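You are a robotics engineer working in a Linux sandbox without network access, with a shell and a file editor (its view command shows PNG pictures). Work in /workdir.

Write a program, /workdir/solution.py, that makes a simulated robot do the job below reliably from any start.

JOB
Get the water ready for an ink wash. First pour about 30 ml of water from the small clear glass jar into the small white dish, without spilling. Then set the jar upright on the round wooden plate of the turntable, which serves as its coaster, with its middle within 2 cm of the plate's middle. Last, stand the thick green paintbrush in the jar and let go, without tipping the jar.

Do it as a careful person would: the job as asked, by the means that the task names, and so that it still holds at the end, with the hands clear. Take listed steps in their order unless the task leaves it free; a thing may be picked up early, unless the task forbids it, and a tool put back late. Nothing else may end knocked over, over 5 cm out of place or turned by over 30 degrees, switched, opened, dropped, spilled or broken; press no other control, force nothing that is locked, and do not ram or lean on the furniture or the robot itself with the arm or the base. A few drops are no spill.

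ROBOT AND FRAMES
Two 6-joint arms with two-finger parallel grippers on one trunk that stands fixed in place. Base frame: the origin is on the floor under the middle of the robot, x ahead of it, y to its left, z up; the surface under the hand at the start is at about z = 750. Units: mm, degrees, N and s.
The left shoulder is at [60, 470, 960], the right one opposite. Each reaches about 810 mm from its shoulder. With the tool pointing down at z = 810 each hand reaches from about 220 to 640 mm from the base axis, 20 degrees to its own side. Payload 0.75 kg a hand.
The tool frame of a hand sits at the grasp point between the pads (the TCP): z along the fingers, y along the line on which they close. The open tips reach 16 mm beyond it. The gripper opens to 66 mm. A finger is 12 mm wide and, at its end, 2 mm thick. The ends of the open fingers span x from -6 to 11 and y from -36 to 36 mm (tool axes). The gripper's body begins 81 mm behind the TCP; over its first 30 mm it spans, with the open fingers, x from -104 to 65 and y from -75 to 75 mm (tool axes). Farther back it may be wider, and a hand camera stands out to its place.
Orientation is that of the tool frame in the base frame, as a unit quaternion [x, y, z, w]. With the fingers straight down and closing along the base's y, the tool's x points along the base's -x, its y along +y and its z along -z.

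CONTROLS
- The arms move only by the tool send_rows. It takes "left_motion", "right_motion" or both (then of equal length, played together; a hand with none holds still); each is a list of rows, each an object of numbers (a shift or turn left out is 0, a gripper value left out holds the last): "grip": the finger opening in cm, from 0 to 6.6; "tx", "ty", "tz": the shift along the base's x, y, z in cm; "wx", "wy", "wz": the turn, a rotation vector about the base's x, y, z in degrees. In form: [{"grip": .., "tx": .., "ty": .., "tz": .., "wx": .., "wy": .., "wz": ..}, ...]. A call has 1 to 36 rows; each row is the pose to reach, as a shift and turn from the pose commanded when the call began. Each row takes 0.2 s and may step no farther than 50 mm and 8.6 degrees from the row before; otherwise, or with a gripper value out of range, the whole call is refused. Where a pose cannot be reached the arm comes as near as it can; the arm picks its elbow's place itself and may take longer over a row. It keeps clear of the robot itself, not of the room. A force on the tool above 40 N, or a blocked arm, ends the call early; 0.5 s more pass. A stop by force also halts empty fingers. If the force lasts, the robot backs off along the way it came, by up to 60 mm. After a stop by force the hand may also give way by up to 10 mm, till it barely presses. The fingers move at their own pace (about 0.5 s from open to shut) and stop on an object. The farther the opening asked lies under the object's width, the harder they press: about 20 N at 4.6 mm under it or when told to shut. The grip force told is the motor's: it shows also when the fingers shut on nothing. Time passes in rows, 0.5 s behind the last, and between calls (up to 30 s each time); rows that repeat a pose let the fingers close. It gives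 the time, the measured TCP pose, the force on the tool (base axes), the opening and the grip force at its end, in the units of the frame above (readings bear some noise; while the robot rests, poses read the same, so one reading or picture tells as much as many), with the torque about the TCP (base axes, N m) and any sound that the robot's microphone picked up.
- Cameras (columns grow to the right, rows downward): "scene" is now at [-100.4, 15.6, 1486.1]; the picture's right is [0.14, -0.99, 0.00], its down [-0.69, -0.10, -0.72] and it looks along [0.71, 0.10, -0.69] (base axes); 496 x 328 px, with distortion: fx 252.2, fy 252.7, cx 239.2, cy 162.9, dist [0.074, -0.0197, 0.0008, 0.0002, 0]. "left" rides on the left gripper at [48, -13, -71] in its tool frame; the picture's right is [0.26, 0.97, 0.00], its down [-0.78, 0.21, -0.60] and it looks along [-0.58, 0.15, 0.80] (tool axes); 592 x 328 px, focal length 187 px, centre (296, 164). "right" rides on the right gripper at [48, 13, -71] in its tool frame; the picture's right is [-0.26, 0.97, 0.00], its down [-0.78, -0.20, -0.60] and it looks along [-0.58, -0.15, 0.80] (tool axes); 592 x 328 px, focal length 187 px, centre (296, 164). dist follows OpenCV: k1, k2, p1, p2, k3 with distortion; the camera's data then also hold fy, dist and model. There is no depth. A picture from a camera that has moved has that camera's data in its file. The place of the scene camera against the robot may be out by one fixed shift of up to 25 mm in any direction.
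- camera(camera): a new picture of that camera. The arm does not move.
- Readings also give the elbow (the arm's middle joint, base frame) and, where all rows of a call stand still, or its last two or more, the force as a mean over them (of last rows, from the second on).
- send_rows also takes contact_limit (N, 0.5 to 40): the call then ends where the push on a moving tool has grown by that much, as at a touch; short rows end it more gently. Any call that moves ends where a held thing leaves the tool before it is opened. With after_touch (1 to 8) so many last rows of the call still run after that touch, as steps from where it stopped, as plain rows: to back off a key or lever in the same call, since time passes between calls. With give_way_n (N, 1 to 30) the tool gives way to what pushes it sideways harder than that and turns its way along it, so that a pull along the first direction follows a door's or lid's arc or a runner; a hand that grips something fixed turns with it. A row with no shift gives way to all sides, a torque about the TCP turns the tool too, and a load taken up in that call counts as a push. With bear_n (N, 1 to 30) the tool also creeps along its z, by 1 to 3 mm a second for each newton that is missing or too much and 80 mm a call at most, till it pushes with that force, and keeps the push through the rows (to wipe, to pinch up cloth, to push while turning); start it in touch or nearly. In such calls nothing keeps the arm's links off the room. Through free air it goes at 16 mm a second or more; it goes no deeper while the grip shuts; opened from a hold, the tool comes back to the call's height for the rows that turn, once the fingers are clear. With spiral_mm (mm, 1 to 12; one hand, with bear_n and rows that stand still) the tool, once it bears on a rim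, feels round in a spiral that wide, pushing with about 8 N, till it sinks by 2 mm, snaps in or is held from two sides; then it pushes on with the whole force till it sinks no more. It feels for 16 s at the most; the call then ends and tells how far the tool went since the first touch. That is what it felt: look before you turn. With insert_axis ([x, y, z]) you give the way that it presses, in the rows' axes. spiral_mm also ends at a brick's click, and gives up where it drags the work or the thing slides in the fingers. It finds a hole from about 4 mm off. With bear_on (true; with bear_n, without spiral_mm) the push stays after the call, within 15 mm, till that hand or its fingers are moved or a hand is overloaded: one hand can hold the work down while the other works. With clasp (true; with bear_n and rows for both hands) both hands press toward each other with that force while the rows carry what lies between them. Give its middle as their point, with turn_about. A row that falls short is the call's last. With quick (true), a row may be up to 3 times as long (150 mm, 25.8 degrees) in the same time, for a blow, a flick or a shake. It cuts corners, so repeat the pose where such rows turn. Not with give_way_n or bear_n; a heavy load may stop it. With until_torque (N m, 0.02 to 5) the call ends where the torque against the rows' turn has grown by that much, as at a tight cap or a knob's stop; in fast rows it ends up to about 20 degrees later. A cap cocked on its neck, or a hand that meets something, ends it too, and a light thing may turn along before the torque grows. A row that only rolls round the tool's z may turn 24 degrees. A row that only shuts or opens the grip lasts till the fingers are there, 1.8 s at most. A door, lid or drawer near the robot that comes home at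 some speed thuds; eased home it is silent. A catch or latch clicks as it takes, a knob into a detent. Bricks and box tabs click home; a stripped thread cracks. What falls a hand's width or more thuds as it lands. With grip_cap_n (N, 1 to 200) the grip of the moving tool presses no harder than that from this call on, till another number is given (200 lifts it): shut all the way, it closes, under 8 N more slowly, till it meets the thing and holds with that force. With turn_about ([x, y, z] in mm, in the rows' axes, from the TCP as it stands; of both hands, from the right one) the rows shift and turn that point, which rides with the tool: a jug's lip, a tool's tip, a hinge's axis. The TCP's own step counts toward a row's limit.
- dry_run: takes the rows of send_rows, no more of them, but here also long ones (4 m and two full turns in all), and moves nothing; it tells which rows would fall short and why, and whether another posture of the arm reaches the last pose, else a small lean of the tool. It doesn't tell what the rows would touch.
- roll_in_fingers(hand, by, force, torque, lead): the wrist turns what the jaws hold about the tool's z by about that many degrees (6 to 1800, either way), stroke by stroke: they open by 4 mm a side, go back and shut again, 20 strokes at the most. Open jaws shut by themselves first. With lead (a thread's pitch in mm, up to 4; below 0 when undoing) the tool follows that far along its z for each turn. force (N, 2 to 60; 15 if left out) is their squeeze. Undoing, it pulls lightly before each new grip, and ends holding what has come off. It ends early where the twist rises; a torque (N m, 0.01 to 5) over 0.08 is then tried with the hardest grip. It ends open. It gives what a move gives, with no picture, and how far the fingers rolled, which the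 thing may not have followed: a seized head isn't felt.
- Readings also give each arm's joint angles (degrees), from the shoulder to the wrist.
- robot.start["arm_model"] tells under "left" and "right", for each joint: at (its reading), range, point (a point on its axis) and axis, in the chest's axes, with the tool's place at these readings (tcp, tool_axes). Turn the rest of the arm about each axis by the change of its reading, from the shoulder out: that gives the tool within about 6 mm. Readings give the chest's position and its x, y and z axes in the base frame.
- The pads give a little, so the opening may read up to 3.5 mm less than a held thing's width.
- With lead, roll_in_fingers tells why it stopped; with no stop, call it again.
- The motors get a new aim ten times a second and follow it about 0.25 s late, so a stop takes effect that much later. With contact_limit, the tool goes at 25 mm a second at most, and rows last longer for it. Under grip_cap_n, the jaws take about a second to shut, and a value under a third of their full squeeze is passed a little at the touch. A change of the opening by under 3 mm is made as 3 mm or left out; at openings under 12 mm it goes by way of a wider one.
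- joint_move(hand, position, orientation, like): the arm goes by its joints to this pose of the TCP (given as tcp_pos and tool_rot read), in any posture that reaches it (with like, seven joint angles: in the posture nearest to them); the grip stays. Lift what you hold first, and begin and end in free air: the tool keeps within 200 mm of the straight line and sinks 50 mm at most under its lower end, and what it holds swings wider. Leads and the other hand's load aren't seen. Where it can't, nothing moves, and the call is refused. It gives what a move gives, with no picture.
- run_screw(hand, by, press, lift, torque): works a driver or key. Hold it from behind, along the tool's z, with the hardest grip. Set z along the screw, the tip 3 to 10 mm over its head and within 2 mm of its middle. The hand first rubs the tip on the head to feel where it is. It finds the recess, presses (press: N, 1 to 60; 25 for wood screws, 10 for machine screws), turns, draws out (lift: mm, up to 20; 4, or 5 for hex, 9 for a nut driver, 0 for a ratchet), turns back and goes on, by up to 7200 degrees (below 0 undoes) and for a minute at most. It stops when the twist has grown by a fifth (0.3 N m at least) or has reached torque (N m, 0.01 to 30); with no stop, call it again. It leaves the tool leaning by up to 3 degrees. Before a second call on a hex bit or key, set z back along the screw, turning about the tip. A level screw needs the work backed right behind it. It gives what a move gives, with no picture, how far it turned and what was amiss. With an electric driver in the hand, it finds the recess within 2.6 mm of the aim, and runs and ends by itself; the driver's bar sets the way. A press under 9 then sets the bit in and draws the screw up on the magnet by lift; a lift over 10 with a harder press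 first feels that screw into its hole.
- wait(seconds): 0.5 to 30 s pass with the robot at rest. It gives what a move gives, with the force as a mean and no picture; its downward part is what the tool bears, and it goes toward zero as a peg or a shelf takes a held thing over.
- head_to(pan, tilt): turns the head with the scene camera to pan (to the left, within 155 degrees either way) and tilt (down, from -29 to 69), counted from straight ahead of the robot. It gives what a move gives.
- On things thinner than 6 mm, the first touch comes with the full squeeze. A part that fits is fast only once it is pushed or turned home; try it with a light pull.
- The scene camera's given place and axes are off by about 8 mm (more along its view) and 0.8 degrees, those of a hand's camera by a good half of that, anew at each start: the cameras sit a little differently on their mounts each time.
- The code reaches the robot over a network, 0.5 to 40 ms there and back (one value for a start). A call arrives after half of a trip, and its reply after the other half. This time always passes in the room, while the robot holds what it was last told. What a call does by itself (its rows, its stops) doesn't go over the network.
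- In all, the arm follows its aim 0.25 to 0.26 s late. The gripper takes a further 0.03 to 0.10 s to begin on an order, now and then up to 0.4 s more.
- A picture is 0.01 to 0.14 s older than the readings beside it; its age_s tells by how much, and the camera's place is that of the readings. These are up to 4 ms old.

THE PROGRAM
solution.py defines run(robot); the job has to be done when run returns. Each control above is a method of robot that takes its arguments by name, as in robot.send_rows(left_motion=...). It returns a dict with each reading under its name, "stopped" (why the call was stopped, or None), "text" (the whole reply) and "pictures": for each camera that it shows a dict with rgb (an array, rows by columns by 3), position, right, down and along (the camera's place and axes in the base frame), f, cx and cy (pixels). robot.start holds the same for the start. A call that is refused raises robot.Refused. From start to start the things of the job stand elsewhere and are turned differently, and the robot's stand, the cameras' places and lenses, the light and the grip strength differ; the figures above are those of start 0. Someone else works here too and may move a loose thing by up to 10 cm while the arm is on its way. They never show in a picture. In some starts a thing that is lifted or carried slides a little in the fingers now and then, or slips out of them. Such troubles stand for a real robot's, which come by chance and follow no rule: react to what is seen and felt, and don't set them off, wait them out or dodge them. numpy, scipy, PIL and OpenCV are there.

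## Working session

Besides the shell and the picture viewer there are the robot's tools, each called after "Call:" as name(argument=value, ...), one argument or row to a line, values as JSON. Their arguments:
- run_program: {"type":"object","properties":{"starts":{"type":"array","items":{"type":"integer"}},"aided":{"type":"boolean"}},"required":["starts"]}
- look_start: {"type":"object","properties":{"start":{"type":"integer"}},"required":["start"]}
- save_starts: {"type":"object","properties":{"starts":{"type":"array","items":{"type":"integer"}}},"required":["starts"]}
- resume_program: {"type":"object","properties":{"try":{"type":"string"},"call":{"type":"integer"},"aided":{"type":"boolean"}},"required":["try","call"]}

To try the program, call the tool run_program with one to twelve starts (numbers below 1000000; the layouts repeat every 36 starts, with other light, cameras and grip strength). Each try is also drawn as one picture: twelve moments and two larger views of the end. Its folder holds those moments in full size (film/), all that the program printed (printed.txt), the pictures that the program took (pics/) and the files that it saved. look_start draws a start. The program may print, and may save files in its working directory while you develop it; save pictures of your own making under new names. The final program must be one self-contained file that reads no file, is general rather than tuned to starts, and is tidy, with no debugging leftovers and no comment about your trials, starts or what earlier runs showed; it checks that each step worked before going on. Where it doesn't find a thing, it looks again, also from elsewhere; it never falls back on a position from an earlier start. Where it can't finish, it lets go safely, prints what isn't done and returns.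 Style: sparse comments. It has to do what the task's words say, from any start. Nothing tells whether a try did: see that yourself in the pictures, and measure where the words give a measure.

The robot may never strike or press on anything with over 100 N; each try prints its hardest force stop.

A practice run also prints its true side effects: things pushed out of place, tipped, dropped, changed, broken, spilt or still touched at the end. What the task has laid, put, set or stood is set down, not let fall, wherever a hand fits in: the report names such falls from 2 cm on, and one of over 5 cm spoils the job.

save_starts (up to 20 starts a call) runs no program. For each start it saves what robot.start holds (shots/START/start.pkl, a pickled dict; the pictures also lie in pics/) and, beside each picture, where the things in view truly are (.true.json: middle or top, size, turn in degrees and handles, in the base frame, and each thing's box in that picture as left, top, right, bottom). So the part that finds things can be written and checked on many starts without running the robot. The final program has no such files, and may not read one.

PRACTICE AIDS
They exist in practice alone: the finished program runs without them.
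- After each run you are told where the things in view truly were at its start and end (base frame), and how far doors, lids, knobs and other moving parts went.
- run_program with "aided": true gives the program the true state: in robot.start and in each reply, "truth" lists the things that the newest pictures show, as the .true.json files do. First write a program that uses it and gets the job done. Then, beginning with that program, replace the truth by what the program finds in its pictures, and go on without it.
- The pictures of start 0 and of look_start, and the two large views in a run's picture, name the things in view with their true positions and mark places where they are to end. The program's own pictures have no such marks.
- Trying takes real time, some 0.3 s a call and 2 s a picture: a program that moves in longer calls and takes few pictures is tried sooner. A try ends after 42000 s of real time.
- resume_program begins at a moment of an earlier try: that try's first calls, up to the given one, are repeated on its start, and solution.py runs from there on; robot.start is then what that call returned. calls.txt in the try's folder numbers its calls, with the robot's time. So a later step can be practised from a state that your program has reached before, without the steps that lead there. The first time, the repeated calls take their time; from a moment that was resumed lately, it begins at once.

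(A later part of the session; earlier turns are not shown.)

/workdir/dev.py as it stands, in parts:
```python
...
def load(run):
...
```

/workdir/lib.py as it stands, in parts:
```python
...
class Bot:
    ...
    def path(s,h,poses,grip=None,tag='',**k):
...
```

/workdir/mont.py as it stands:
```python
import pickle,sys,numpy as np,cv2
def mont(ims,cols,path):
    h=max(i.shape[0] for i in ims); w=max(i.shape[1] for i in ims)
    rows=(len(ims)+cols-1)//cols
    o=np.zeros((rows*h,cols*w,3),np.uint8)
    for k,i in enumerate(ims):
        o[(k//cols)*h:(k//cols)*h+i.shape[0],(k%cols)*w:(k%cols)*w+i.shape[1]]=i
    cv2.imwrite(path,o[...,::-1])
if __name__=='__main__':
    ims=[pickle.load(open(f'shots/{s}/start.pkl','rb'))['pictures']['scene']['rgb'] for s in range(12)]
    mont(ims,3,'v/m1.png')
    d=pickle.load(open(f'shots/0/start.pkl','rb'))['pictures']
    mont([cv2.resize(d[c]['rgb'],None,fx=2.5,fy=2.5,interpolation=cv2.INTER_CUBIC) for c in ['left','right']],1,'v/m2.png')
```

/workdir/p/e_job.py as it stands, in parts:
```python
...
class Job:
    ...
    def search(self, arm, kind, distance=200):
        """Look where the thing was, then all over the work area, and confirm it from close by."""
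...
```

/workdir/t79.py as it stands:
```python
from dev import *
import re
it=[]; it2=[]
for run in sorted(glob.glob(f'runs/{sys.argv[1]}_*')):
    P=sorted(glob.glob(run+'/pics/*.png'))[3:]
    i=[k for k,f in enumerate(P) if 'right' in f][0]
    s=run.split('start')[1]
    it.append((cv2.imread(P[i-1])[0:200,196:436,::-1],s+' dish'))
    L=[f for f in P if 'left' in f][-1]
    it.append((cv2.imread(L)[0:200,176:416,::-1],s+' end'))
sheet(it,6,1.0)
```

```bash
cd /workdir && rm -f v/a.png && python3 t79.py 081; ls v/a.png; cat runs/081_start418/calls.txt | cut -c1-140 | sed -n 1,125p
```

```text
v/a.png
1 2.6 s send_rows
2 4.5 s send_rows
3 4.5 s camera
4 12.6 s send_rows
5 12.6 s camera
6 15.1 s send_rows
7 15.1 s camera
8 17.8 s send_rows
9 17.9 s camera
10 21.1 s send_rows
11 21.2 s camera
12 23.4 s send_rows
13 23.4 s camera
14 26.1 s send_rows
15 26.1 s camera
16 31.0 s send_rows
17 31.0 s camera
18 35.7 s send_rows
19 35.8 s camera
20 40.4 s send_rows
21 40.4 s camera
22 44.6 s send_rows
23 44.7 s camera
24 49.0 s send_rows
25 49.1 s camera
26 50.9 s send_rows
27 50.9 s camera
28 52.8 s send_rows
29 52.8 s camera
30 54.6 s send_rows
31 55.4 s send_rows
32 56.2 s send_rows
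33 56.2 s camera
34 59.4 s send_rows
35 60.4 s send_rows
36 61.1 s send_rows
37 62.2 s send_rows
38 63.4 s send_rows
39 64.5 s send_rows
40 65.6 s send_rows
41 67.0 s send_rows
42 69.1 s send_rows
43 70.2 s send_rows
44 72.4 s send_rows
45 72.4 s camera
46 74.1 s send_rows
47 74.1 s camera
48 77.2 s send_rows
49 77.2 s camera
50 79.3 s send_rows
51 79.3 s camera
52 81.6 s send_rows
53 81.6 s camera
54 86.3 s send_rows
55 86.3 s camera
56 90.7 s send_rows
57 90.8 s camera
58 95.0 s send_rows
59 95.0 s camera
60 98.8 s send_rows
61 98.8 s camera
62 102.5 s send_rows
63 102.5 s camera
64 104.3 s send_rows
65 104.3 s camera
66 106.2 s send_rows
67 106.2 s camera
68 108.0 s send_rows
69 108.0 s camera
70 111.9 s send_rows
71 111.9 s camera
72 115.2 s send_rows
73 115.2 s camera
74 116.5 s send_rows
75 120.3 s send_rows
76 120.3 s camera
77 124.4 s send_rows
78 124.4 s camera
79 127.2 s send_rows
80 127.2 s camera
81 129.2 s send_rows
82 129.2 s camera
83 131.2 s send_rows
84 131.3 s camera
85 133.6 s send_rows
86 133.7 s camera
87 134.9 s send_rows
88 136.0 s send_rows
89 137.2 s send_rows
90 138.3 s send_rows
91 139.4 s send_rows
92 140.8 s send_rows
93 142.9 s send_rows
94 144.1 s send_rows
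95 146.4 s send_rows
96 146.4 s camera
97 148.7 s send_rows
98 148.7 s camera
99 150.5 s send_rows
100 152.1 s send_rows
101 154.8 s send_rows
102 154.8 s camera
103 160.0 s send_rows
104 160.0 s camera
105 164.8 s send_rows
106 164.9 s camera
107 166.2 s send_rows
108 166.3 s camera
109 168.2 s send_rows
110 168.2 s camera
111 173.6 s send_rows
112 173.7 s camera
113 178.2 s send_rows
114 178.3 s camera
115 182.7 s send_rows
116 182.8 s camera
117 186.9 s send_rows
118 187.0 s camera
119 191.5 s send_rows
120 191.5 s camera
121 193.3 s send_rows
122 193.3 s camera
123 195.0 s send_rows
124 195.9 s send_rows
125 196.9 s send_rows
```

View /workdir/v/a.png

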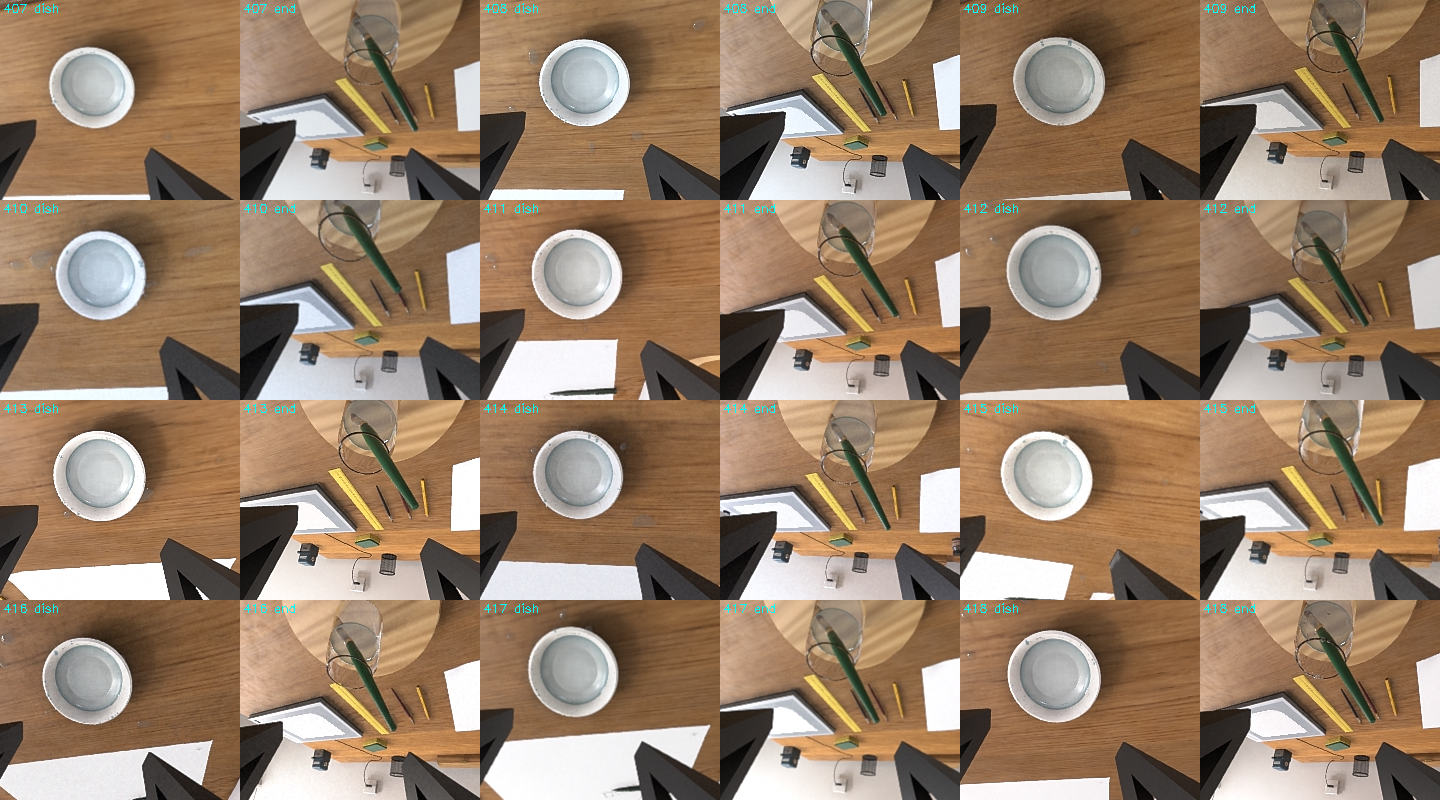

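```bash
cd /workdir && cat pk.py; ls runs/081_start418/pics | grep png | tr '\n' ' '; sed -n 125,175p runs/081_start418/calls.txt | tr '\n' ';'
```

```text
from dev import *
# pk.py run cols scale picnumbers...
run=glob.glob('runs/'+sys.argv[1])[0]
it=[(cv2.imread(f)[...,::-1],f.split('/')[-1]) for n in sys.argv[4:] for f in glob.glob(f'{run}/pics/{int(n):03d}_*.png')]
sheet(it,int(sys.argv[2]),float(sys.argv[3]))
000_left.png 000_right.png 000_scene.png 003_left.png 006_left.png 008_left.png 011_left.png 013_left.png 016_left.png 018_left.png 021_left.png 023_left.png 026_left.png 028_left.png 031_left.png 033_left.png 035_left.png 040_left.png 055_left.png 057_left.png 059_left.png 062_left.png 064_left.png 067_left.png 069_left.png 072_left.png 074_left.png 077_left.png 079_left.png 081_left.png 084_left.png 086_left.png 089_left.png 092_left.png 095_left.png 097_left.png 099_left.png 102_left.png 104_left.png 116_left.png 118_left.png 123_right.png 125_right.png 128_right.png 130_right.png 132_right.png 135_right.png 137_right.png 139_right.png 142_right.png 144_right.png 146_right.png 151_right.png 157_right.png 160_right.png 162_right.png 164_right.png 166_right.png 169_right.png 171_right.png 173_right.png 176_right.png 178_right.png 180_right.png 184_right.png 188_right.png 197_right.png 200_right.png 202_right.png 204_right.png 206_right.png 208_right.png 213_right.png 228_left.png 230_left.png 233_left.png 235_left.png 244_left.png 248_right.png 125 196.9 s send_rows;126 196.9 s camera;127 198.5 s send_rows;128 200.8 s send_rows;129 202.1 s send_rows;130 204.1 s send_rows;131 205.6 s send_rows;132 205.6 s camera;133 209.0 s send_rows;134 209.0 s camera;135 213.6 s send_rows;136 213.6 s camera;137 214.9 s send_rows;138 214.9 s camera;139 216.7 s send_rows;140 216.7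 s camera;141 222.2 s send_rows;142 222.3 s camera;143 226.3 s send_rows;144 226.3 s camera;145 230.5 s send_rows;146 230.5 s camera;147 234.0 s send_rows;148 234.0 s camera;149 238.1 s send_rows;150 238.2 s camera;151 240.0 s send_rows;152 240.1 s camera;153 242.0 s send_rows;154 242.9 s send_rows;155 243.6 s send_rows;156 243.7 s camera;157 245.3 s send_rows;158 247.5 s send_rows;159 247.5 s camera;160 249.6 s send_rows;161 250.7 s send_rows;162 251.9 s send_rows;163 253.0 s send_rows;164 254.1 s send_rows;165 255.5 s send_rows;166 257.6 s send_rows;167 259.1 s send_rows;168 259.2 s camera;169 262.7 s send_rows;170 262.7 s camera;171 266.3 s send_rows;172 266.3 s camera;173 269.5 s send_rows;174 269.5 s camera;175 271.3 s send_rows;
```

View /workdir/runs/081_start418/film.png

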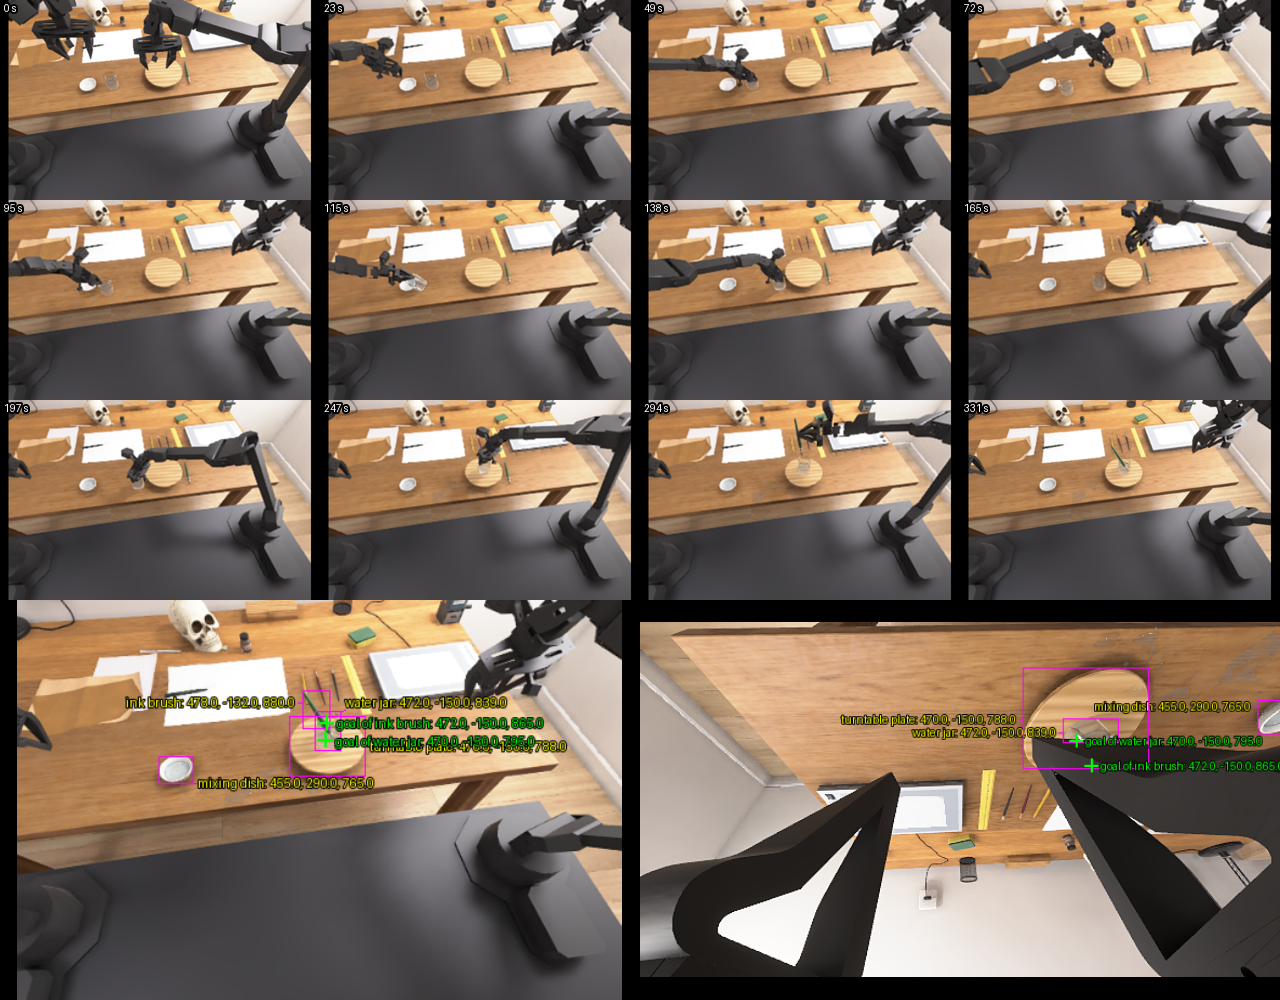

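```bash
cd /workdir && rm -f v/a.png && python3 pk.py 081_start418 3 0.85 102 104 116 142 146 151 157 160 166
```

```text
(no output)
```

View /workdir/v/a.png

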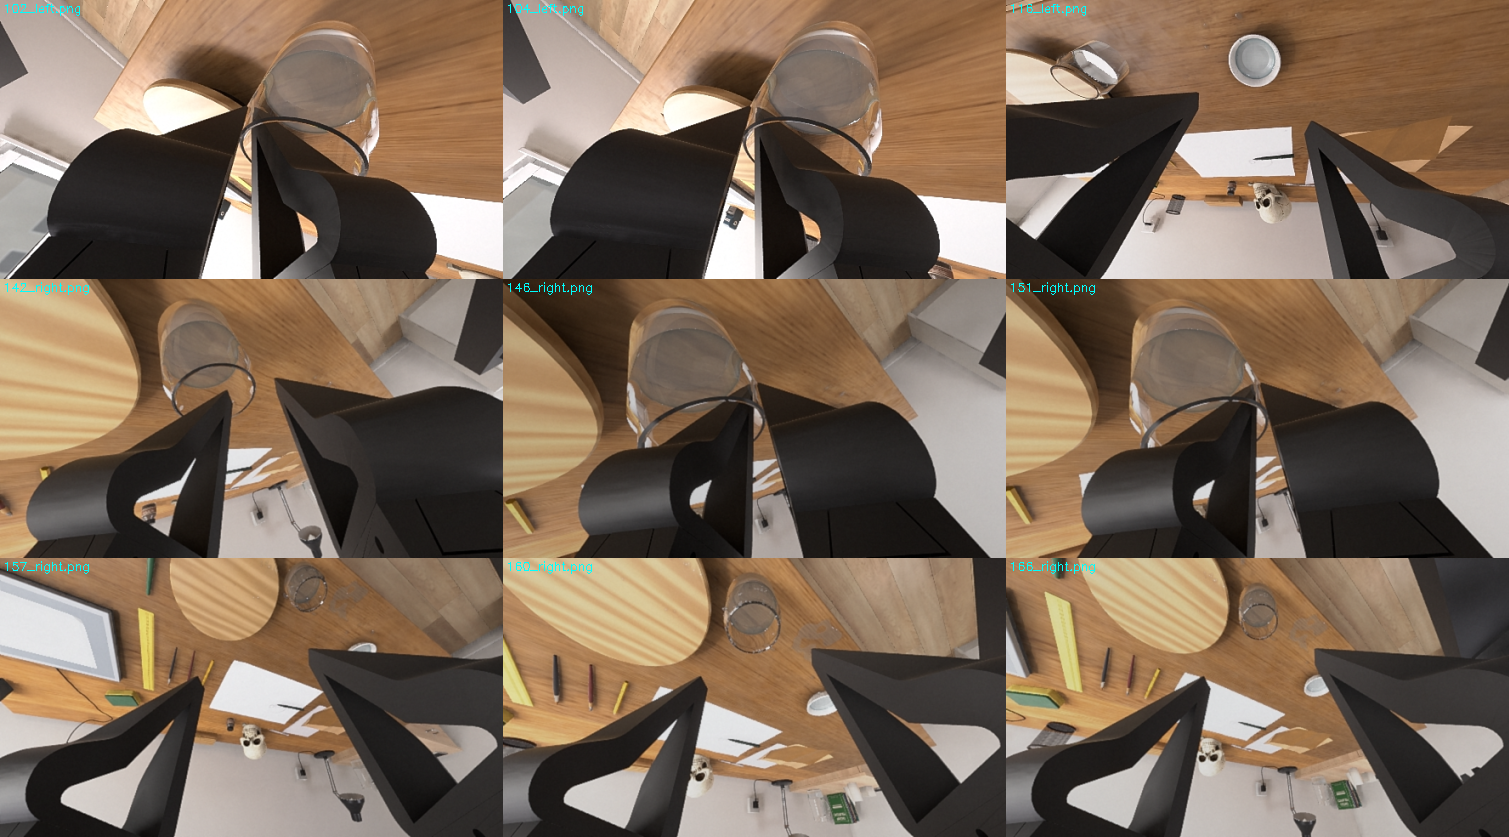

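```bash
cd /workdir && cat > t108.py <<'E'
from dev import *
import glob,os,re
rows=[]
for run in sorted(glob.glob('runs/0[4-8]*')):
    if not os.path.exists(run+'/log.pkl'): continue
    L=pickle.load(open(f'{run}/log.pkl','rb')); n=-1; prev=None; held=None
    for k,kw,o in L:
        if k=='note':
            m=re.search(r'held [\d.]+ \[([^\]]*)\]',str(o))
            if m: held=[float(x) for x in m.group(1).split()]
            continue
        n+=1
        if k=='send_rows' and kw['tag'].startswith('go<carry'):
            H='right' if kw.get('right_motion') else 'left'; M=kw[H+'_motion']; r=M[-1]
            lost='left the tool' in (o['stopped'] or '') or o[H+'_gripper_width']<1.5
            rows.append((run[5:],n,H,len(M),r['tz']*10,np.hypot(r['tx'],r['ty'])*10,prev[H+'_tcp_pos'][2],prev[H+'_grasp_force'],prev[H+'_gripper_width'],held[2] if held else 0,lost,o[H+'_gripper_width']-prev[H+'_gripper_width']))
        prev=o
pickle.dump(rows,open('v/lifts.pkl','wb'))
E
timeout 570 python3 t108.py; python3 - <<'E'
import pickle,numpy as np
R=pickle.load(open('/workdir/v/lifts.pkl','rb'))
lift=[r for r in R if r[4]>30]; high=[r for r in R if r[4]<=30 and r[6]>880 and r[5]>15]; low=[r for r in R if r[4]<=30 and r[6]<=880 and r[5]>15]
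for name,S in (('lift',lift),('high',high),('low',low)):
    print(name,len(S),'lost',sum(r[10] for r in S),'slid',sum(abs(r[11])>0.25 and not r[10] for r in S),'rows',sum(r[3] for r in S))
    for r in S:
        if r[10]: print('   ',r[0],r[1],r[2],r[3],np.round(r[4:10],1))
a=np.array([r[7:10] for r in lift if not r[10]]); print(np.percentile(a,(5,25,50,75,95),axis=0).round(1))
E
```

```text
Traceback (most recent call last):
  File "/workdir/t108.py", line 16, in <module>
    rows.append((run[5:],n,H,len(M),r['tz']*10,np.hypot(r['tx'],r['ty'])*10,prev[H+'_tcp_pos'][2],prev[H+'_grasp_force'],prev[H+'_gripper_width'],held[2] if held else 0,lost,o[H+'_gripper_width']-prev[H+'_gripper_width']))
                                                                            ~~~~^^^^^^^^^^^^^^
KeyError: 'left_tcp_pos'
Traceback (most recent call last):
  File "<stdin>", line 2, in <module>
FileNotFoundError: [Errno 2] No such file or directory: '/workdir/v/lifts.pkl'
```

```bash
cd /workdir && sed -i "s/^        prev=o/        if k!='camera': prev=o/" t108.py && timeout 570 python3 t108.py; python3 - <<'E'
import pickle,numpy as np
R=pickle.load(open('/workdir/v/lifts.pkl','rb'))
lift=[r for r in R if r[4]>30]; high=[r for r in R if r[4]<=30 and r[6]>880 and r[5]>15]; low=[r for r in R if r[4]<=30 and r[6]<=880 and r[5]>15]
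for name,S in (('lift',lift),('high',high),('low',low)):
    print(name,len(S),'lost',sum(r[10] for r in S),'slid',sum(abs(r[11])>0.25 and not r[10] for r in S),'rows',sum(r[3] for r in S))
    for r in S:
        if r[10]: print('   ',r[0],r[1],r[2],r[3],np.round(r[4:10],1))
a=np.array([r[7:10] for r in lift if not r[10]]); print(np.percentile(a,(5,25,50,75,95),axis=0).round(1))
E
```

```text
lift 158 lost 5 slid 4 rows 490
    040_start81 79 left 4 [ 73.8   1.6 846.2  27.6   4.1 -11.1]
    075_start10 86 right 3 [ 55.6   3.3 843.5  33.7   4.3  -9.7]
    080_start12 44 left 3 [ 56.2   3.3 843.7  33.    4.8 -12.3]
    080_start7 43 left 3 [ 53.2   3.  849.4  32.4   5.3 -11.5]
    080_start7 78 left 3 [ 57.9   4.7 846.9  31.9   5.1  -9.9]
high 262 lost 1 slid 22 rows 1461
    044_start103 46 left 8 [-23.1 155.4 895.6  33.2   5.2 -10.4]
low 580 lost 0 slid 43 rows 2448
[[ 20.7   4.1 -12.3]
 [ 24.6   4.6 -10.8]
 [ 30.1   5.   -9.9]
 [ 32.8   5.3  -8.5]
 [ 33.3   5.8  -6.6]]
```

```bash
cd /workdir && cat > t109.py <<'E'
from dev import *
import glob,os,re
tot={}
for run in sorted(glob.glob('runs/0*')):
    if not os.path.exists(run+'/log.pkl'): continue
    try: L=pickle.load(open(f'{run}/log.pkl','rb'))
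    except Exception: continue
    n=-1; prev=None
    L=[x for x in L if x[0]!='note']
    for n,(k,kw,o) in enumerate(L):
        if k=='send_rows' and prev is not None:
            H='right' if kw.get('right_motion') else 'left'; M=kw[H+'_motion']; r=M[-1]; tag=kw.get('tag','')
            w=prev.get(H+'_gripper_width',66)
            if 2<w<6.6 and 'brush' not in tag and prev.get(H+'_grasp_force',0)>10 and 'grip' not in M[0]:
                dz=r.get('tz',0)*10
                lost='left the tool' in (o['stopped'] or '') or o[H+'_gripper_width']<1.5
                if dz>30:
                    key=int(dz/len(M)/5)*5; t=tot.setdefault(key,[0,0]); t[0]+=1; t[1]+=lost
                if lost:
                    tilt=None
                    for k2,kw2,o2 in L[n+1:n+14]:
                        T=o2.get('truth'); T=T.get('things',T) if isinstance(T,dict) else T
                        for x in T or []:
                            if x['name']=='water jar': tilt=x.get('tilt')
                    print(run[5:],n,tag,'rows',len(M),'dz',round(dz),'dxy',round(np.hypot(r.get('tx',0),r.get('ty',0))*10),'z0',round(prev[H+'_tcp_pos'][2]),'z1',round(o[H+'_tcp_pos'][2]),(o['stopped'] or '')[:17],'tilt',tilt,flush=True)
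        if k!='camera': prev=o
print(sorted(tot.items()))
E
timeout 570 python3 t109.py
```

```text
Traceback (most recent call last):
  File "/workdir/t109.py", line 10, in <module>
    for n,(k,kw,o) in enumerate(L):
          ^^^^^^^^
ValueError: not enough values to unpack (expected 3, got 2)
```

```bash
cd /workdir && sed -i "s/^    L=\[x for x in L if x\[0\]!='note'\]/    L=[x for x in L if x[0]!='note' and len(x)==3]/" t109.py && timeout 570 python3 t109.py
```

```text
016_start5 37 tip<pour rows 20 dz 28 dxy 88 z0 894 z1 882 stopped in row 5  tilt 0
019_start51 32 go<carry rows 6 dz -13 dxy 84 z0 876 z1 882 stopped in row 6  tilt 0
025_start207 27 go<carry rows 7 dz -20 dxy 94 z0 889 z1 889 stopped in row 4  tilt 0
026_start81 27 go<carry rows 4 dz 47 dxy 2 z0 852 z1 906 stopped in row 4  tilt 0
026_start87 82 go<carry rows 4 dz 52 dxy 3 z0 849 z1 910 stopped in row 4  tilt 90
029_start103 26 go<carry rows 2 dz 26 dxy 2 z0 847 z1 879 stopped in row 2  tilt 0
029_start109 124 go<carry rows 4 dz 47 dxy 4 z0 853 z1 908 stopped in row 4  tilt 0
031_start110 80 go<carry rows 4 dz 77 dxy 3 z0 848 z1 907 stopped in row 4  tilt 0
031_start303 30 go<carry rows 6 dz 1 dxy 83 z0 874 z1 877 stopped in row 4  tilt 0
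034_start306 82 go<carry rows 7 dz 1 dxy 92 z0 893 z1 905 stopped in row 7  tilt 0
040_start81 79 go<carry rows 4 dz 74 dxy 2 z0 846 z1 901  tilt 90
044_start103 46 go<carry rows 8 dz -23 dxy 155 z0 896 z1 893 stopped in row 8  tilt 0
048_start347 37 go<hover rows 5 dz -3 dxy 9 z0 858 z1 864 stopped in row 1  tilt 0
075_start10 86 go<carry rows 3 dz 56 dxy 3 z0 844 z1 904 stopped in row 3  tilt 0
080_start12 44 go<carry rows 3 dz 56 dxy 3 z0 844 z1 902 stopped in row 3  tilt 90
080_start7 43 go<carry rows 3 dz 53 dxy 3 z0 849 z1 906 stopped in row 3  tilt 0
080_start7 78 go<carry rows 3 dz 58 dxy 5 z0 847 z1 908 stopped in row 3  tilt 90
[(0, [214, 0]), (5, [74, 0]), (10, [689, 3]), (15, [116, 6]), (20, [43, 0]), (25, [15, 0]), (30, [21, 0]), (35, [14, 0]), (40, [1, 0])]
```

```bash
cd /workdir && md5sum solution.py final_081.py && sed -n 203,462p solution.py
```

```text
14121430316d1b2fd6d77cfdb16e6db6  solution.py
14121430316d1b2fd6d77cfdb16e6db6  final_081.py
        return p, R

    def picture(self):
        return self.robot.camera(camera=self.name)["pictures"][self.name]["rgb"]


FOCUS, CENTRE = 187.3, vec(295.5, 163.5)
# A finger's two tip corners, a point on each of its long edges and its bulging root,
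# in tool axes, with y counted from its inner face.
FINGER = np.array([[8.3, 0.6, 16.8], [-1.3, 0, 15.2], [17.5, 21.7, -30], [-21, 5.4, -40],
                   [25, 32, -46], [14, 32, -52], [20, 24, -69], [34, 9, -60], [-23, 11, -107]])


def sample(image, pixels):
    places = pixels.reshape(-1, 2).astype(np.float32)
    padded = np.resize(places, (len(places) // 1024 + 1, 1024, 2))
    values = cv2.remap(image, padded, None, cv2.INTER_LINEAR, borderMode=cv2.BORDER_REPLICATE)
    return values.reshape(-1, *image.shape[2:])[:len(places)].reshape(pixels.shape[:-1] + image.shape[2:])


def peaks(scores, steps):
    """Place and height of the best score in each row."""
    best = np.clip(scores.argmax(-1), 1, len(steps) - 2)
    a, b, c = (np.take_along_axis(scores, best[..., None] + i, -1)[..., 0] for i in (-1, 0, 1))
    return steps[best] + np.clip((a - c) / 2 / np.minimum(a - 2 * b + c, -1e-9), -1, 1) * (steps[1] - steps[0]), b


def fingers(width):
    finger = FINGER + vec(0, width / 2, 0)
    return finger, finger * vec(1, -1, 1)


class View:
    """A hand camera's picture. Its places are those that the arm's readings give them from this pose."""

    def __init__(self, arm):
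        self.arm = arm
        self.rgb = arm.picture().astype(np.float32)
        self.grey = np.log(self.rgb.mean(2) + 15)
        self.blue = np.log(self.rgb[..., 2] + 15)
        self.red = np.log(self.rgb[..., 0] + 15)
        self.tint = self.blue - self.red
        self.tcp, self.tool = arm.pose()
        if arm.width() > 27 and len(arm.mounts) < 7:
            arm.mounts.append(self.find_mount())
        self.place(np.median(arm.mounts, 0))

    def place(self, mount):
        side = self.arm.side
        camera = axes(vec(-0.5765, 0.1535 * side, 0.8025), vec(0.2565 * side, 0.9665, 0))
        self.eye = self.tcp + self.tool @ (vec(48, -13 * side, -71) + mount[:3])
        self.axes = self.tool @ turn(mount[3:]) @ camera
        self.free = np.ones(self.grey.shape, np.float32)
        for finger in fingers(self.arm.width()):
            outline = np.int32(self.pixels(self.tcp + finger @ self.tool.T).round())
            for part in (outline[:4], outline[2:]):
                cv2.fillConvexPoly(self.free, cv2.convexHull(part), 0)
        self.free = cv2.erode(self.free, np.ones((7, 7)), borderValue=0)

    def pixels(self, points):
        local = (points - self.eye) @ self.axes
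        return FOCUS * local[..., :2] / np.maximum(local[..., 2:], 1) + CENTRE

    def shows(self, points):
        """Which points are in the picture and not behind a finger."""
        pixels, local = self.pixels(points), (points - self.tcp) @ self.tool
        in_front = (local[..., 0] > 12) & (np.linalg.norm(local, axis=-1) < 70)
        return in_front & (np.abs(pixels - CENTRE) < CENTRE).all(-1) | (sample(self.free, pixels) > 0.5)

    def beside(self, point, other):
        """How far the other point lies from the line of sight through this one."""
        return norm(np.cross(unit(point - self.eye), other - self.eye))

    def across(self, points, along, outward):
        """Pixels of points on a line, and the line's normals there."""
        pixels = self.pixels(points)
        normals = (self.pixels(points + 0.1 * along) - pixels)[..., ::-1] * vec(1, -1)
        normals *= np.sign(np.sum(normals * (self.pixels(points + 0.1 * outward) - pixels), -1, keepdims=True))
        return pixels, normals / (np.linalg.norm(normals, axis=-1, keepdims=True) + 1e-12)

    def find_mount(self):
        """How the camera sits on the hand, from the outline of the open fingers."""
        edges = [(f[i] + part * (f[j] - f[i]), f[j] - f[i], f[i] + f[j] - 2 * f[:4].mean(0))
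                 for f in fingers(self.arm.width())
                 for i, j, parts in ((0, 1, (0.25, 0.75, 5)), (0, 2, (0.063, 0.47, 14)), (1, 3, (0.06, 0.6, 14)))
                 for part in np.linspace(*parts)]
        points, along, outward = np.transpose(edges, (1, 0, 2)) @ self.tool.T
        points = points + self.tcp
        self.place(np.zeros(6))
        normals = self.across(points, along, outward)[1]
        centre = self.eye

        def drawn(mount):
            moved = (points - centre - self.tool @ mount[:3]) @ self.tool @ turn(mount[3:]) @ self.tool.T
            return self.pixels(centre + moved)

        shifts = np.mgrid[-16:17, -12:13, -15:16:3].reshape(3, -1).T
        pixels = self.pixels(points - (shifts @ self.tool.T)[:, None])
        contrast = sample(self.grey, pixels + 2 * normals) - sample(self.grey, pixels - 2 * normals)
        mount = np.r_[shifts[np.clip(contrast, -0.5, 0.5).mean(1).argmax()], 0, 0, 0].astype(float)
        for reach in (4, 2.5):
            steps = np.arange(-reach, reach + 0.1, 0.5)
            pixels = drawn(mount)[:, None] + steps[:, None] * normals[:, None]
            outside, inside = (sample(self.rgb.mean(2), pixels + way * normals[:, None]) for way in (1, -1))
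            offsets, strength = peaks(outside - inside, steps)
            found = drawn(mount) + offsets[:, None] * normals
            mount = least_squares(lambda m: np.r_[np.sum((drawn(m) - found) * normals, 1)[strength > 8], 1.5 * m[3:]],
                                  mount, loss="soft_l1", f_scale=0.4).x
        return mount


def circles(centres, normals, radius, count):
    """Points round the circles, counterclockwise about their normals."""
    u = np.cross(normals, vec(0.6, 0.8, 0))
    u /= np.linalg.norm(u, axis=-1, keepdims=True)
    angles = np.arange(count)[:, None] * 360 / count
    spokes = cos(angles) * u[..., None, :] + sin(angles) * np.cross(normals, u)[..., None, :]
    return centres[..., None, :] + np.asarray(radius)[..., None, None] * spokes


def outline(view, points):
    """Pixels of closed curves seen from above, their outward normals and which of them show."""
    pixels = view.pixels(points)
    normals = (np.roll(pixels, -1, -2) - np.roll(pixels, 1, -2))[..., ::-1] * vec(-1, 1)
    return pixels, normals / (np.linalg.norm(normals, axis=-1, keepdims=True) + 1e-9), view.shows(points)


def scores(view, cue, points):
    pixels, normals, shown = outline(view, points)
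    total = np.sum(np.clip(cue(view, pixels, normals), -0.3, 1) * shown, -1)
    return total / np.maximum(shown.sum(-1), 0.6 * points.shape[-2])


def trace(view, cue, points, reach):
    """Find a curve near these points. Gives its misses for other points, and how many could show."""
    pixels, normals, shown = outline(view, points)
    steps = np.arange(-reach, reach + 0.1, 0.5)
    offsets, strength = peaks(cue(view, pixels[:, None] + steps[:, None] * normals[:, None], normals[:, None]), steps)
    found, good = pixels + offsets[:, None] * normals, shown & (strength > 0.5)
    return lambda others: np.sum((view.pixels(others) - found) * normals, 1)[good], max(shown.sum(), 0.6 * len(points))


def softened(misses):
    return np.sign(misses) * np.sqrt(np.log1p((misses / 0.7) ** 2))


def dark_line(view, pixels, normals):
    beside = np.minimum(sample(view.grey, pixels + 3 * normals), sample(view.grey, pixels - 3 * normals))
    return (beside - sample(view.grey, pixels)) / 0.12


def white_inside(view, pixels, normals):
    inside, outside, beyond = (sample(view.blue, pixels + step * normals) for step in (-1.5, 1.5, 6))
    white = sample(view.tint, pixels - 3 * normals) > -0.25
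    return np.minimum(inside - outside, 2 * (inside - beyond)) * white / 0.35


def light_inside(view, pixels, normals):
    return (sample(view.grey, pixels - 2 * normals) - sample(view.grey, pixels + 2 * normals)) / 0.1


def water_inside(view, pixels, normals):
    """Water is darker in red, or bluer, than what lies round it."""
    total = 0
    for image in (-view.red, view.tint):
        inner, inside, outside = (sample(image, pixels + step * normals) for step in (-5, -1.25, 1.25))
        total = total + np.maximum(np.minimum(inside - outside, 2 * (inner - outside)), 0)
    return total / 0.11


Sight = namedtuple("Sight", "centre normal seen depth wet")


class Round:
    """A kind of thing that is known by the circle at its top, and by the edge of the water in it."""

    def __init__(self, name, radius, height, cue, water_cue=None, bore=None):
        self.name, self.radius, self.height, self.cue = name, radius, height, cue
        self.water_cue, self.bore = water_cue, bore

    def water(self, centre, normal, depth, count, level):
        """The water's edge: square to the thing's axis, or else `level`."""
        middle = centre - np.multiply.outer(depth, normal)
        points = circles(middle, normal, np.interp(depth, *self.bore), count)
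        return points - level * (points - middle[..., None, :])[..., 2:] * normal / normal[2]

    def volume(self, depth):
        depths = np.linspace(depth, self.bore[0][-1], 50)
        return np.pi * np.mean(np.interp(depths, *self.bore) ** 2) * (depths[-1] - depth) / 1000

    def fit(self, view, centre, normal, expected=UP, tilt=3.0, depth=None, pinched=False):
        """Fit the rim, and with a `depth` the water too. A pinched thing has its wall at the outer pad."""
        cues = [self.cue] if depth is None else [self.cue, self.water_cue]

        def curves(x):
            normal = turn(x[3:6]) @ expected
            rim = circles(x[:3], normal, self.radius, 96)
            return [rim] + [self.water(x[:3], normal, d, 96, pinched) for d in x[6:]]

        def misses(x):
            return [miss(points) for (miss, _), points in zip(traces, curves(x))]

        def priors(x):
            inward = view.tool[:, 1] * view.arm.side
            off_pad = ((curves(x)[0] - view.tcp) @ inward).min() + view.arm.width() / 2 + 0.4 if pinched else 0
            return np.r_[x[3:6] / tilt, (x[:3] - centre) / 30, 1.5 * off_pad]

        x = np.r_[centre, swing(expected, normal), [] if depth is None else depth]
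        for reach in (5, 3, 2) if depth is None else (3, 2):
            traces = [trace(view, cue, points, reach) for cue, points in zip(cues, curves(x))]
            x = least_squares(lambda x: np.r_[softened(np.concatenate(misses(x))), priors(x)], x, max_nfev=15).x
        seen = [np.sum(np.abs(miss) < 1) / count for miss, (_, count) in zip(misses(x), traces)]
        return Sight(x[:3], turn(x[3:6]) @ expected, seen[0], *((x[6], seen[1]) if len(cues) > 1 else (None, 0)))

    def follow(self, view, centre, normal, shifts, pivot=np.zeros(3), turns=np.zeros((1, 3)), **options):
        """The best sight near this one, among these shifts and these turns about the pivot."""
        guesses = []
        for R in turn(turns):
            centres = pivot + R @ (centre - pivot) + shifts
            merit = scores(view, self.cue, circles(centres, R @ normal, self.radius, int(self.radius)))
            guesses.append((merit.max(), centres[merit.argmax()], R @ normal))
        guesses.sort(key=lambda guess: -guess[0])
        return max((self.fit(view, c, n, normal, **options) for _, c, n in guesses[:3]), key=lambda s: s.seen)

    def gauge(self, view, sight, depths=None, turns=np.zeros((1, 3)), pinched=False):
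        """The sight with the water's depth below the rim, and the axis, among these turns, that suits the water."""
        depths, guesses = np.arange(self.bore[0][0], self.bore[0][-1], 0.5) if depths is None else depths, []
        for normal in turn(turns) @ sight.normal:
            merit = scores(view, self.water_cue, self.water(sight.centre, normal, depths, 64, pinched))
            guesses.append((merit.max(), normal, depths[merit.argmax()]))
        guesses.sort(key=lambda guess: -guess[0])
        return max((self.fit(view, sight.centre, n, sight.normal, depth=d, pinched=pinched) for _, n, d in guesses[:3]),
                   key=lambda s: s.seen + s.wet)

    def find(self, view, near=None, within=None, floor=TABLE):
        """The likeliest sights of the thing standing upright on `floor`, anywhere in reach unless `within` is given."""
        top = floor + self.height
        near, within = (vec(*near[:2], top), within) if within else (vec(480, 50, top), 400)
        grid = np.arange(-within, within, 1 + max(view.eye[2] - top, 60) / 130 * (self.radius / 30) ** 0.5)
        places = near + np.stack(np.meshgrid(grid, grid, [0]), -1).reshape(-1, 3)
        u, v = view.pixels(places).T
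        reach = min(420 + self.radius, (view.eye[2] - top) / sin(25))
        places = places[(u > 0) & (u < 592) & (v > -10) & (v < 260) & (places[:, 0] < 790)
                        & (np.linalg.norm(places - view.eye, axis=1) < reach)]
        if not len(places):
            return []
        layers = [view.eye + (places - view.eye) * scale for scale in (0.88, 0.92, 0.96, 1, 1.04, 1.08, 1.13)]
        merit = np.concatenate([scores(view, self.cue, circles(layer, UP, self.radius, 32)) for layer in layers])
        centres, sights = np.concatenate(layers), []
        for _ in range(4):
            best = centres[merit.argmax()]
            merit[np.linalg.norm(view.pixels(centres) - view.pixels(best), axis=1) < 4] = -1
            sights.append(self.fit(view, best, UP))
        return [s for s in sights if s.normal[2] > cos(9) and abs(s.centre[2] - top) < 40]


JAR = Round("jar", 30, 87, dark_line, water_inside, ([14, 72], [33.7, 33.7]))
DISH = Round("dish", 44.5, 27, white_inside, water_inside, ([6, 15, 18.5, 21.3], [38.6, 33.6, 30, 24]))
PLATE = Round("plate", 108, 44, light_inside)
```

```bash
cd /workdir && grep -n '#\|"""' solution.py | sed -n '1,200p' | cut -c1-135 | awk 'NR>38' | head -90; awk 'length>120' solution.py | wc -l; python3 -m pyflakes solution.py 2>&1 | head
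```

```text
542:# Points on the jar's outside, from the middle of its rim, with z along its axis.
546:# A short, brisk dip keeps the water from running down the glass. It has to pass the level that is to remain.
549:# The jar travels so low that, should it slip, it comes to stand while its rim is still between the fingers.
557:    """A thing is no longer where it was seen or held."""
561:    """All sums of multiples of these vectors, each given with its greatest multiple."""
575:    """Points on the right hand's fingers, camera and body, in tool axes."""
590:    """The tilt at which water that stands `depth` below the jar's rim comes to its lip."""
594:# How the jar sits in a hand: the middle of its rim and its axis in tool axes, the fingers' opening, how well it showed.
615:    # Looking
631:        """The best sight of the thing, or None. A fainter one will do where the thing is expected."""
637:            # The edges of the dish can pass for the jar's rim.
648:        """Look where the thing was, then all over the work area, and confirm it from close by."""
671:    # Moving with care
674:        """Move with a load. A stop is tried once more, unless the fingers are empty."""
687:        """Lower the tool to p and on, till the soft arm stays `give` mm behind its command.
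690:        """
708:    # The jar
711:        """The jar is wider than the hand, so its wall is pinched, along the slope from neck to shoulder."""
714:        # More lean gives the reach for a far plate or dish, but shows the rim more nearly edge on.
725:        """Bring the fingers to just above the jar. Gives the water's depths below the rim, as gauged on the way."""
758:                # Seen nearly edge on, the rim tells less than the water's edge.
787:        """Measure anew how the jar sits in the fingers. While it still stands, it cannot have slid far."""
789:            # A finger's edge can pass for the rim of a jar that has moved up into the hand, which it never does.
812:            # Without the water's edge the rim tells the axis poorly, so that is kept unless the jar has slid.
824:        """The jar has to be taken anew once its rim has slid to `most` mm beyond the TCP."""
831:        """A jar that has shifted while being tipped would pour too soon or too late."""
837:        """Tool pose that has the middle of the rim, or the lip, at this point; and the jar's skin then."""
848:        """How far the jar has to go up to clear table, dish and plate."""
856:        """The nearest spot on the table at which the jar has room beside dish and plate."""
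863:        """Take the jar upright to above the goal, round what is in the way and no higher than need be."""
886:        """A jar that has slid down onto the plate would turn it, if it were moved sideways there."""
906:        """Set the jar down about where it is, but not on the plate's edge."""
914:        """The spot on the plate that is as near its middle as the hand reaches."""
932:    # Pouring
935:        """The point that lies `ahead` of the dish's middle on the jar's way over it."""
939:        """The jar tips about the arm's line to the dish, turned and drawn in till its bottom misses the plate."""
947:        """About how far from its shoulder the left wrist gets when the jar is tipped."""
951:        """The jar's lip is `ahead` of the dish's middle, and the jar `gap` above what it would touch."""
961:        """Measure jar and dish in one picture. At least so much of the dish has to show near its place."""
969:        """Correct the dish's place. Against white paper it shows faintly; then a new look has to find it unmoved."""
983:        """Pour this amount from the jar, whose water stands `depth` below its rim."""
1008:        """How much water the dish holds, or None if no water's edge shows in it."""
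1048:    # The jar on the plate
1051:        """How far the jar stands from the plate's middle, as one picture shows them both."""
1065:        """The right hand centres the jar where the left one has fallen short, unless it is out of its reach."""
1086:    # The brush
1089:        """The lying brush, or None. After a fall a piece will do, as plate or jar may hide the rest."""
1097:            # One that shows only through the jar may be standing in it.
1114:        """The wrist cannot roll right round, so a wide turn of the right hand goes by way of its middle."""
1120:        """Bring the hand above the brush. Near the jar, or where it falls short, it stays above the rim."""
1143:        """Tool pose with the fingertips down beside the lying brush, slanting along it and across it."""
1148:        """How much the right hand, at the brush, has to spare: beside plate and jar, and in reach."""
1156:        """The shift that leaves this gap between the plate and a brush on the table."""
1186:        """Where the brush first lay, shifted to where there is room and reach to take it."""
1193:        """The tool poses that take the brush and lay it at `home` with room to spare, but nearly squarely."""
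1197:            # The wrist cannot roll through half a turn.
1223:            # The hand leans away from the plate's middle.
1237:        """Tool pose that holds the brush nearly upright, its top leaning toward `out`, with its tip there."""
1242:        """Take the brush to above p, so high that it clears the jar even if it hangs down."""
1256:        """The left hand's pictures of the jar's mouth from several sides, each with the middle of the mouth."""
1267:        """The held brush, with its tip counted from the middle of the mouth, from two lines of sight."""
1294:        # Turned aside from the forearm's line, where the wrist would lock.
1301:            # Taken the other way round or beside the jar, it is first turned above the jar's height.
1323:    # When something has slipped or was moved
1326:        """Set down what is still held, and take both hands up."""
0
python3.13: No module named pyflakes
```

```bash
cd /workdir && md5sum solution.py final_081.py && wc -l solution.py && python3 -m py_compile solution.py && echo compiled && grep -nE "open\(|pickle|truth|\.json|imwrite|np\.save|np\.load" solution.py; ls -d */ | tail -30
```

```text
14121430316d1b2fd6d77cfdb16e6db6  solution.py
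14121430316d1b2fd6d77cfdb16e6db6  final_081.py
1379 solution.py
compiled
__pycache__/
p/
p_017/
p_020/
p_025/
p_029/
p_031/
p_035/
p_037exp/
p_038/
p_041/
p_044/
p_046/
p_048/
p_051/
p_054/
p_057/
p_068/
p_081/
pics/
runs/
shots/
start0/
v/
```

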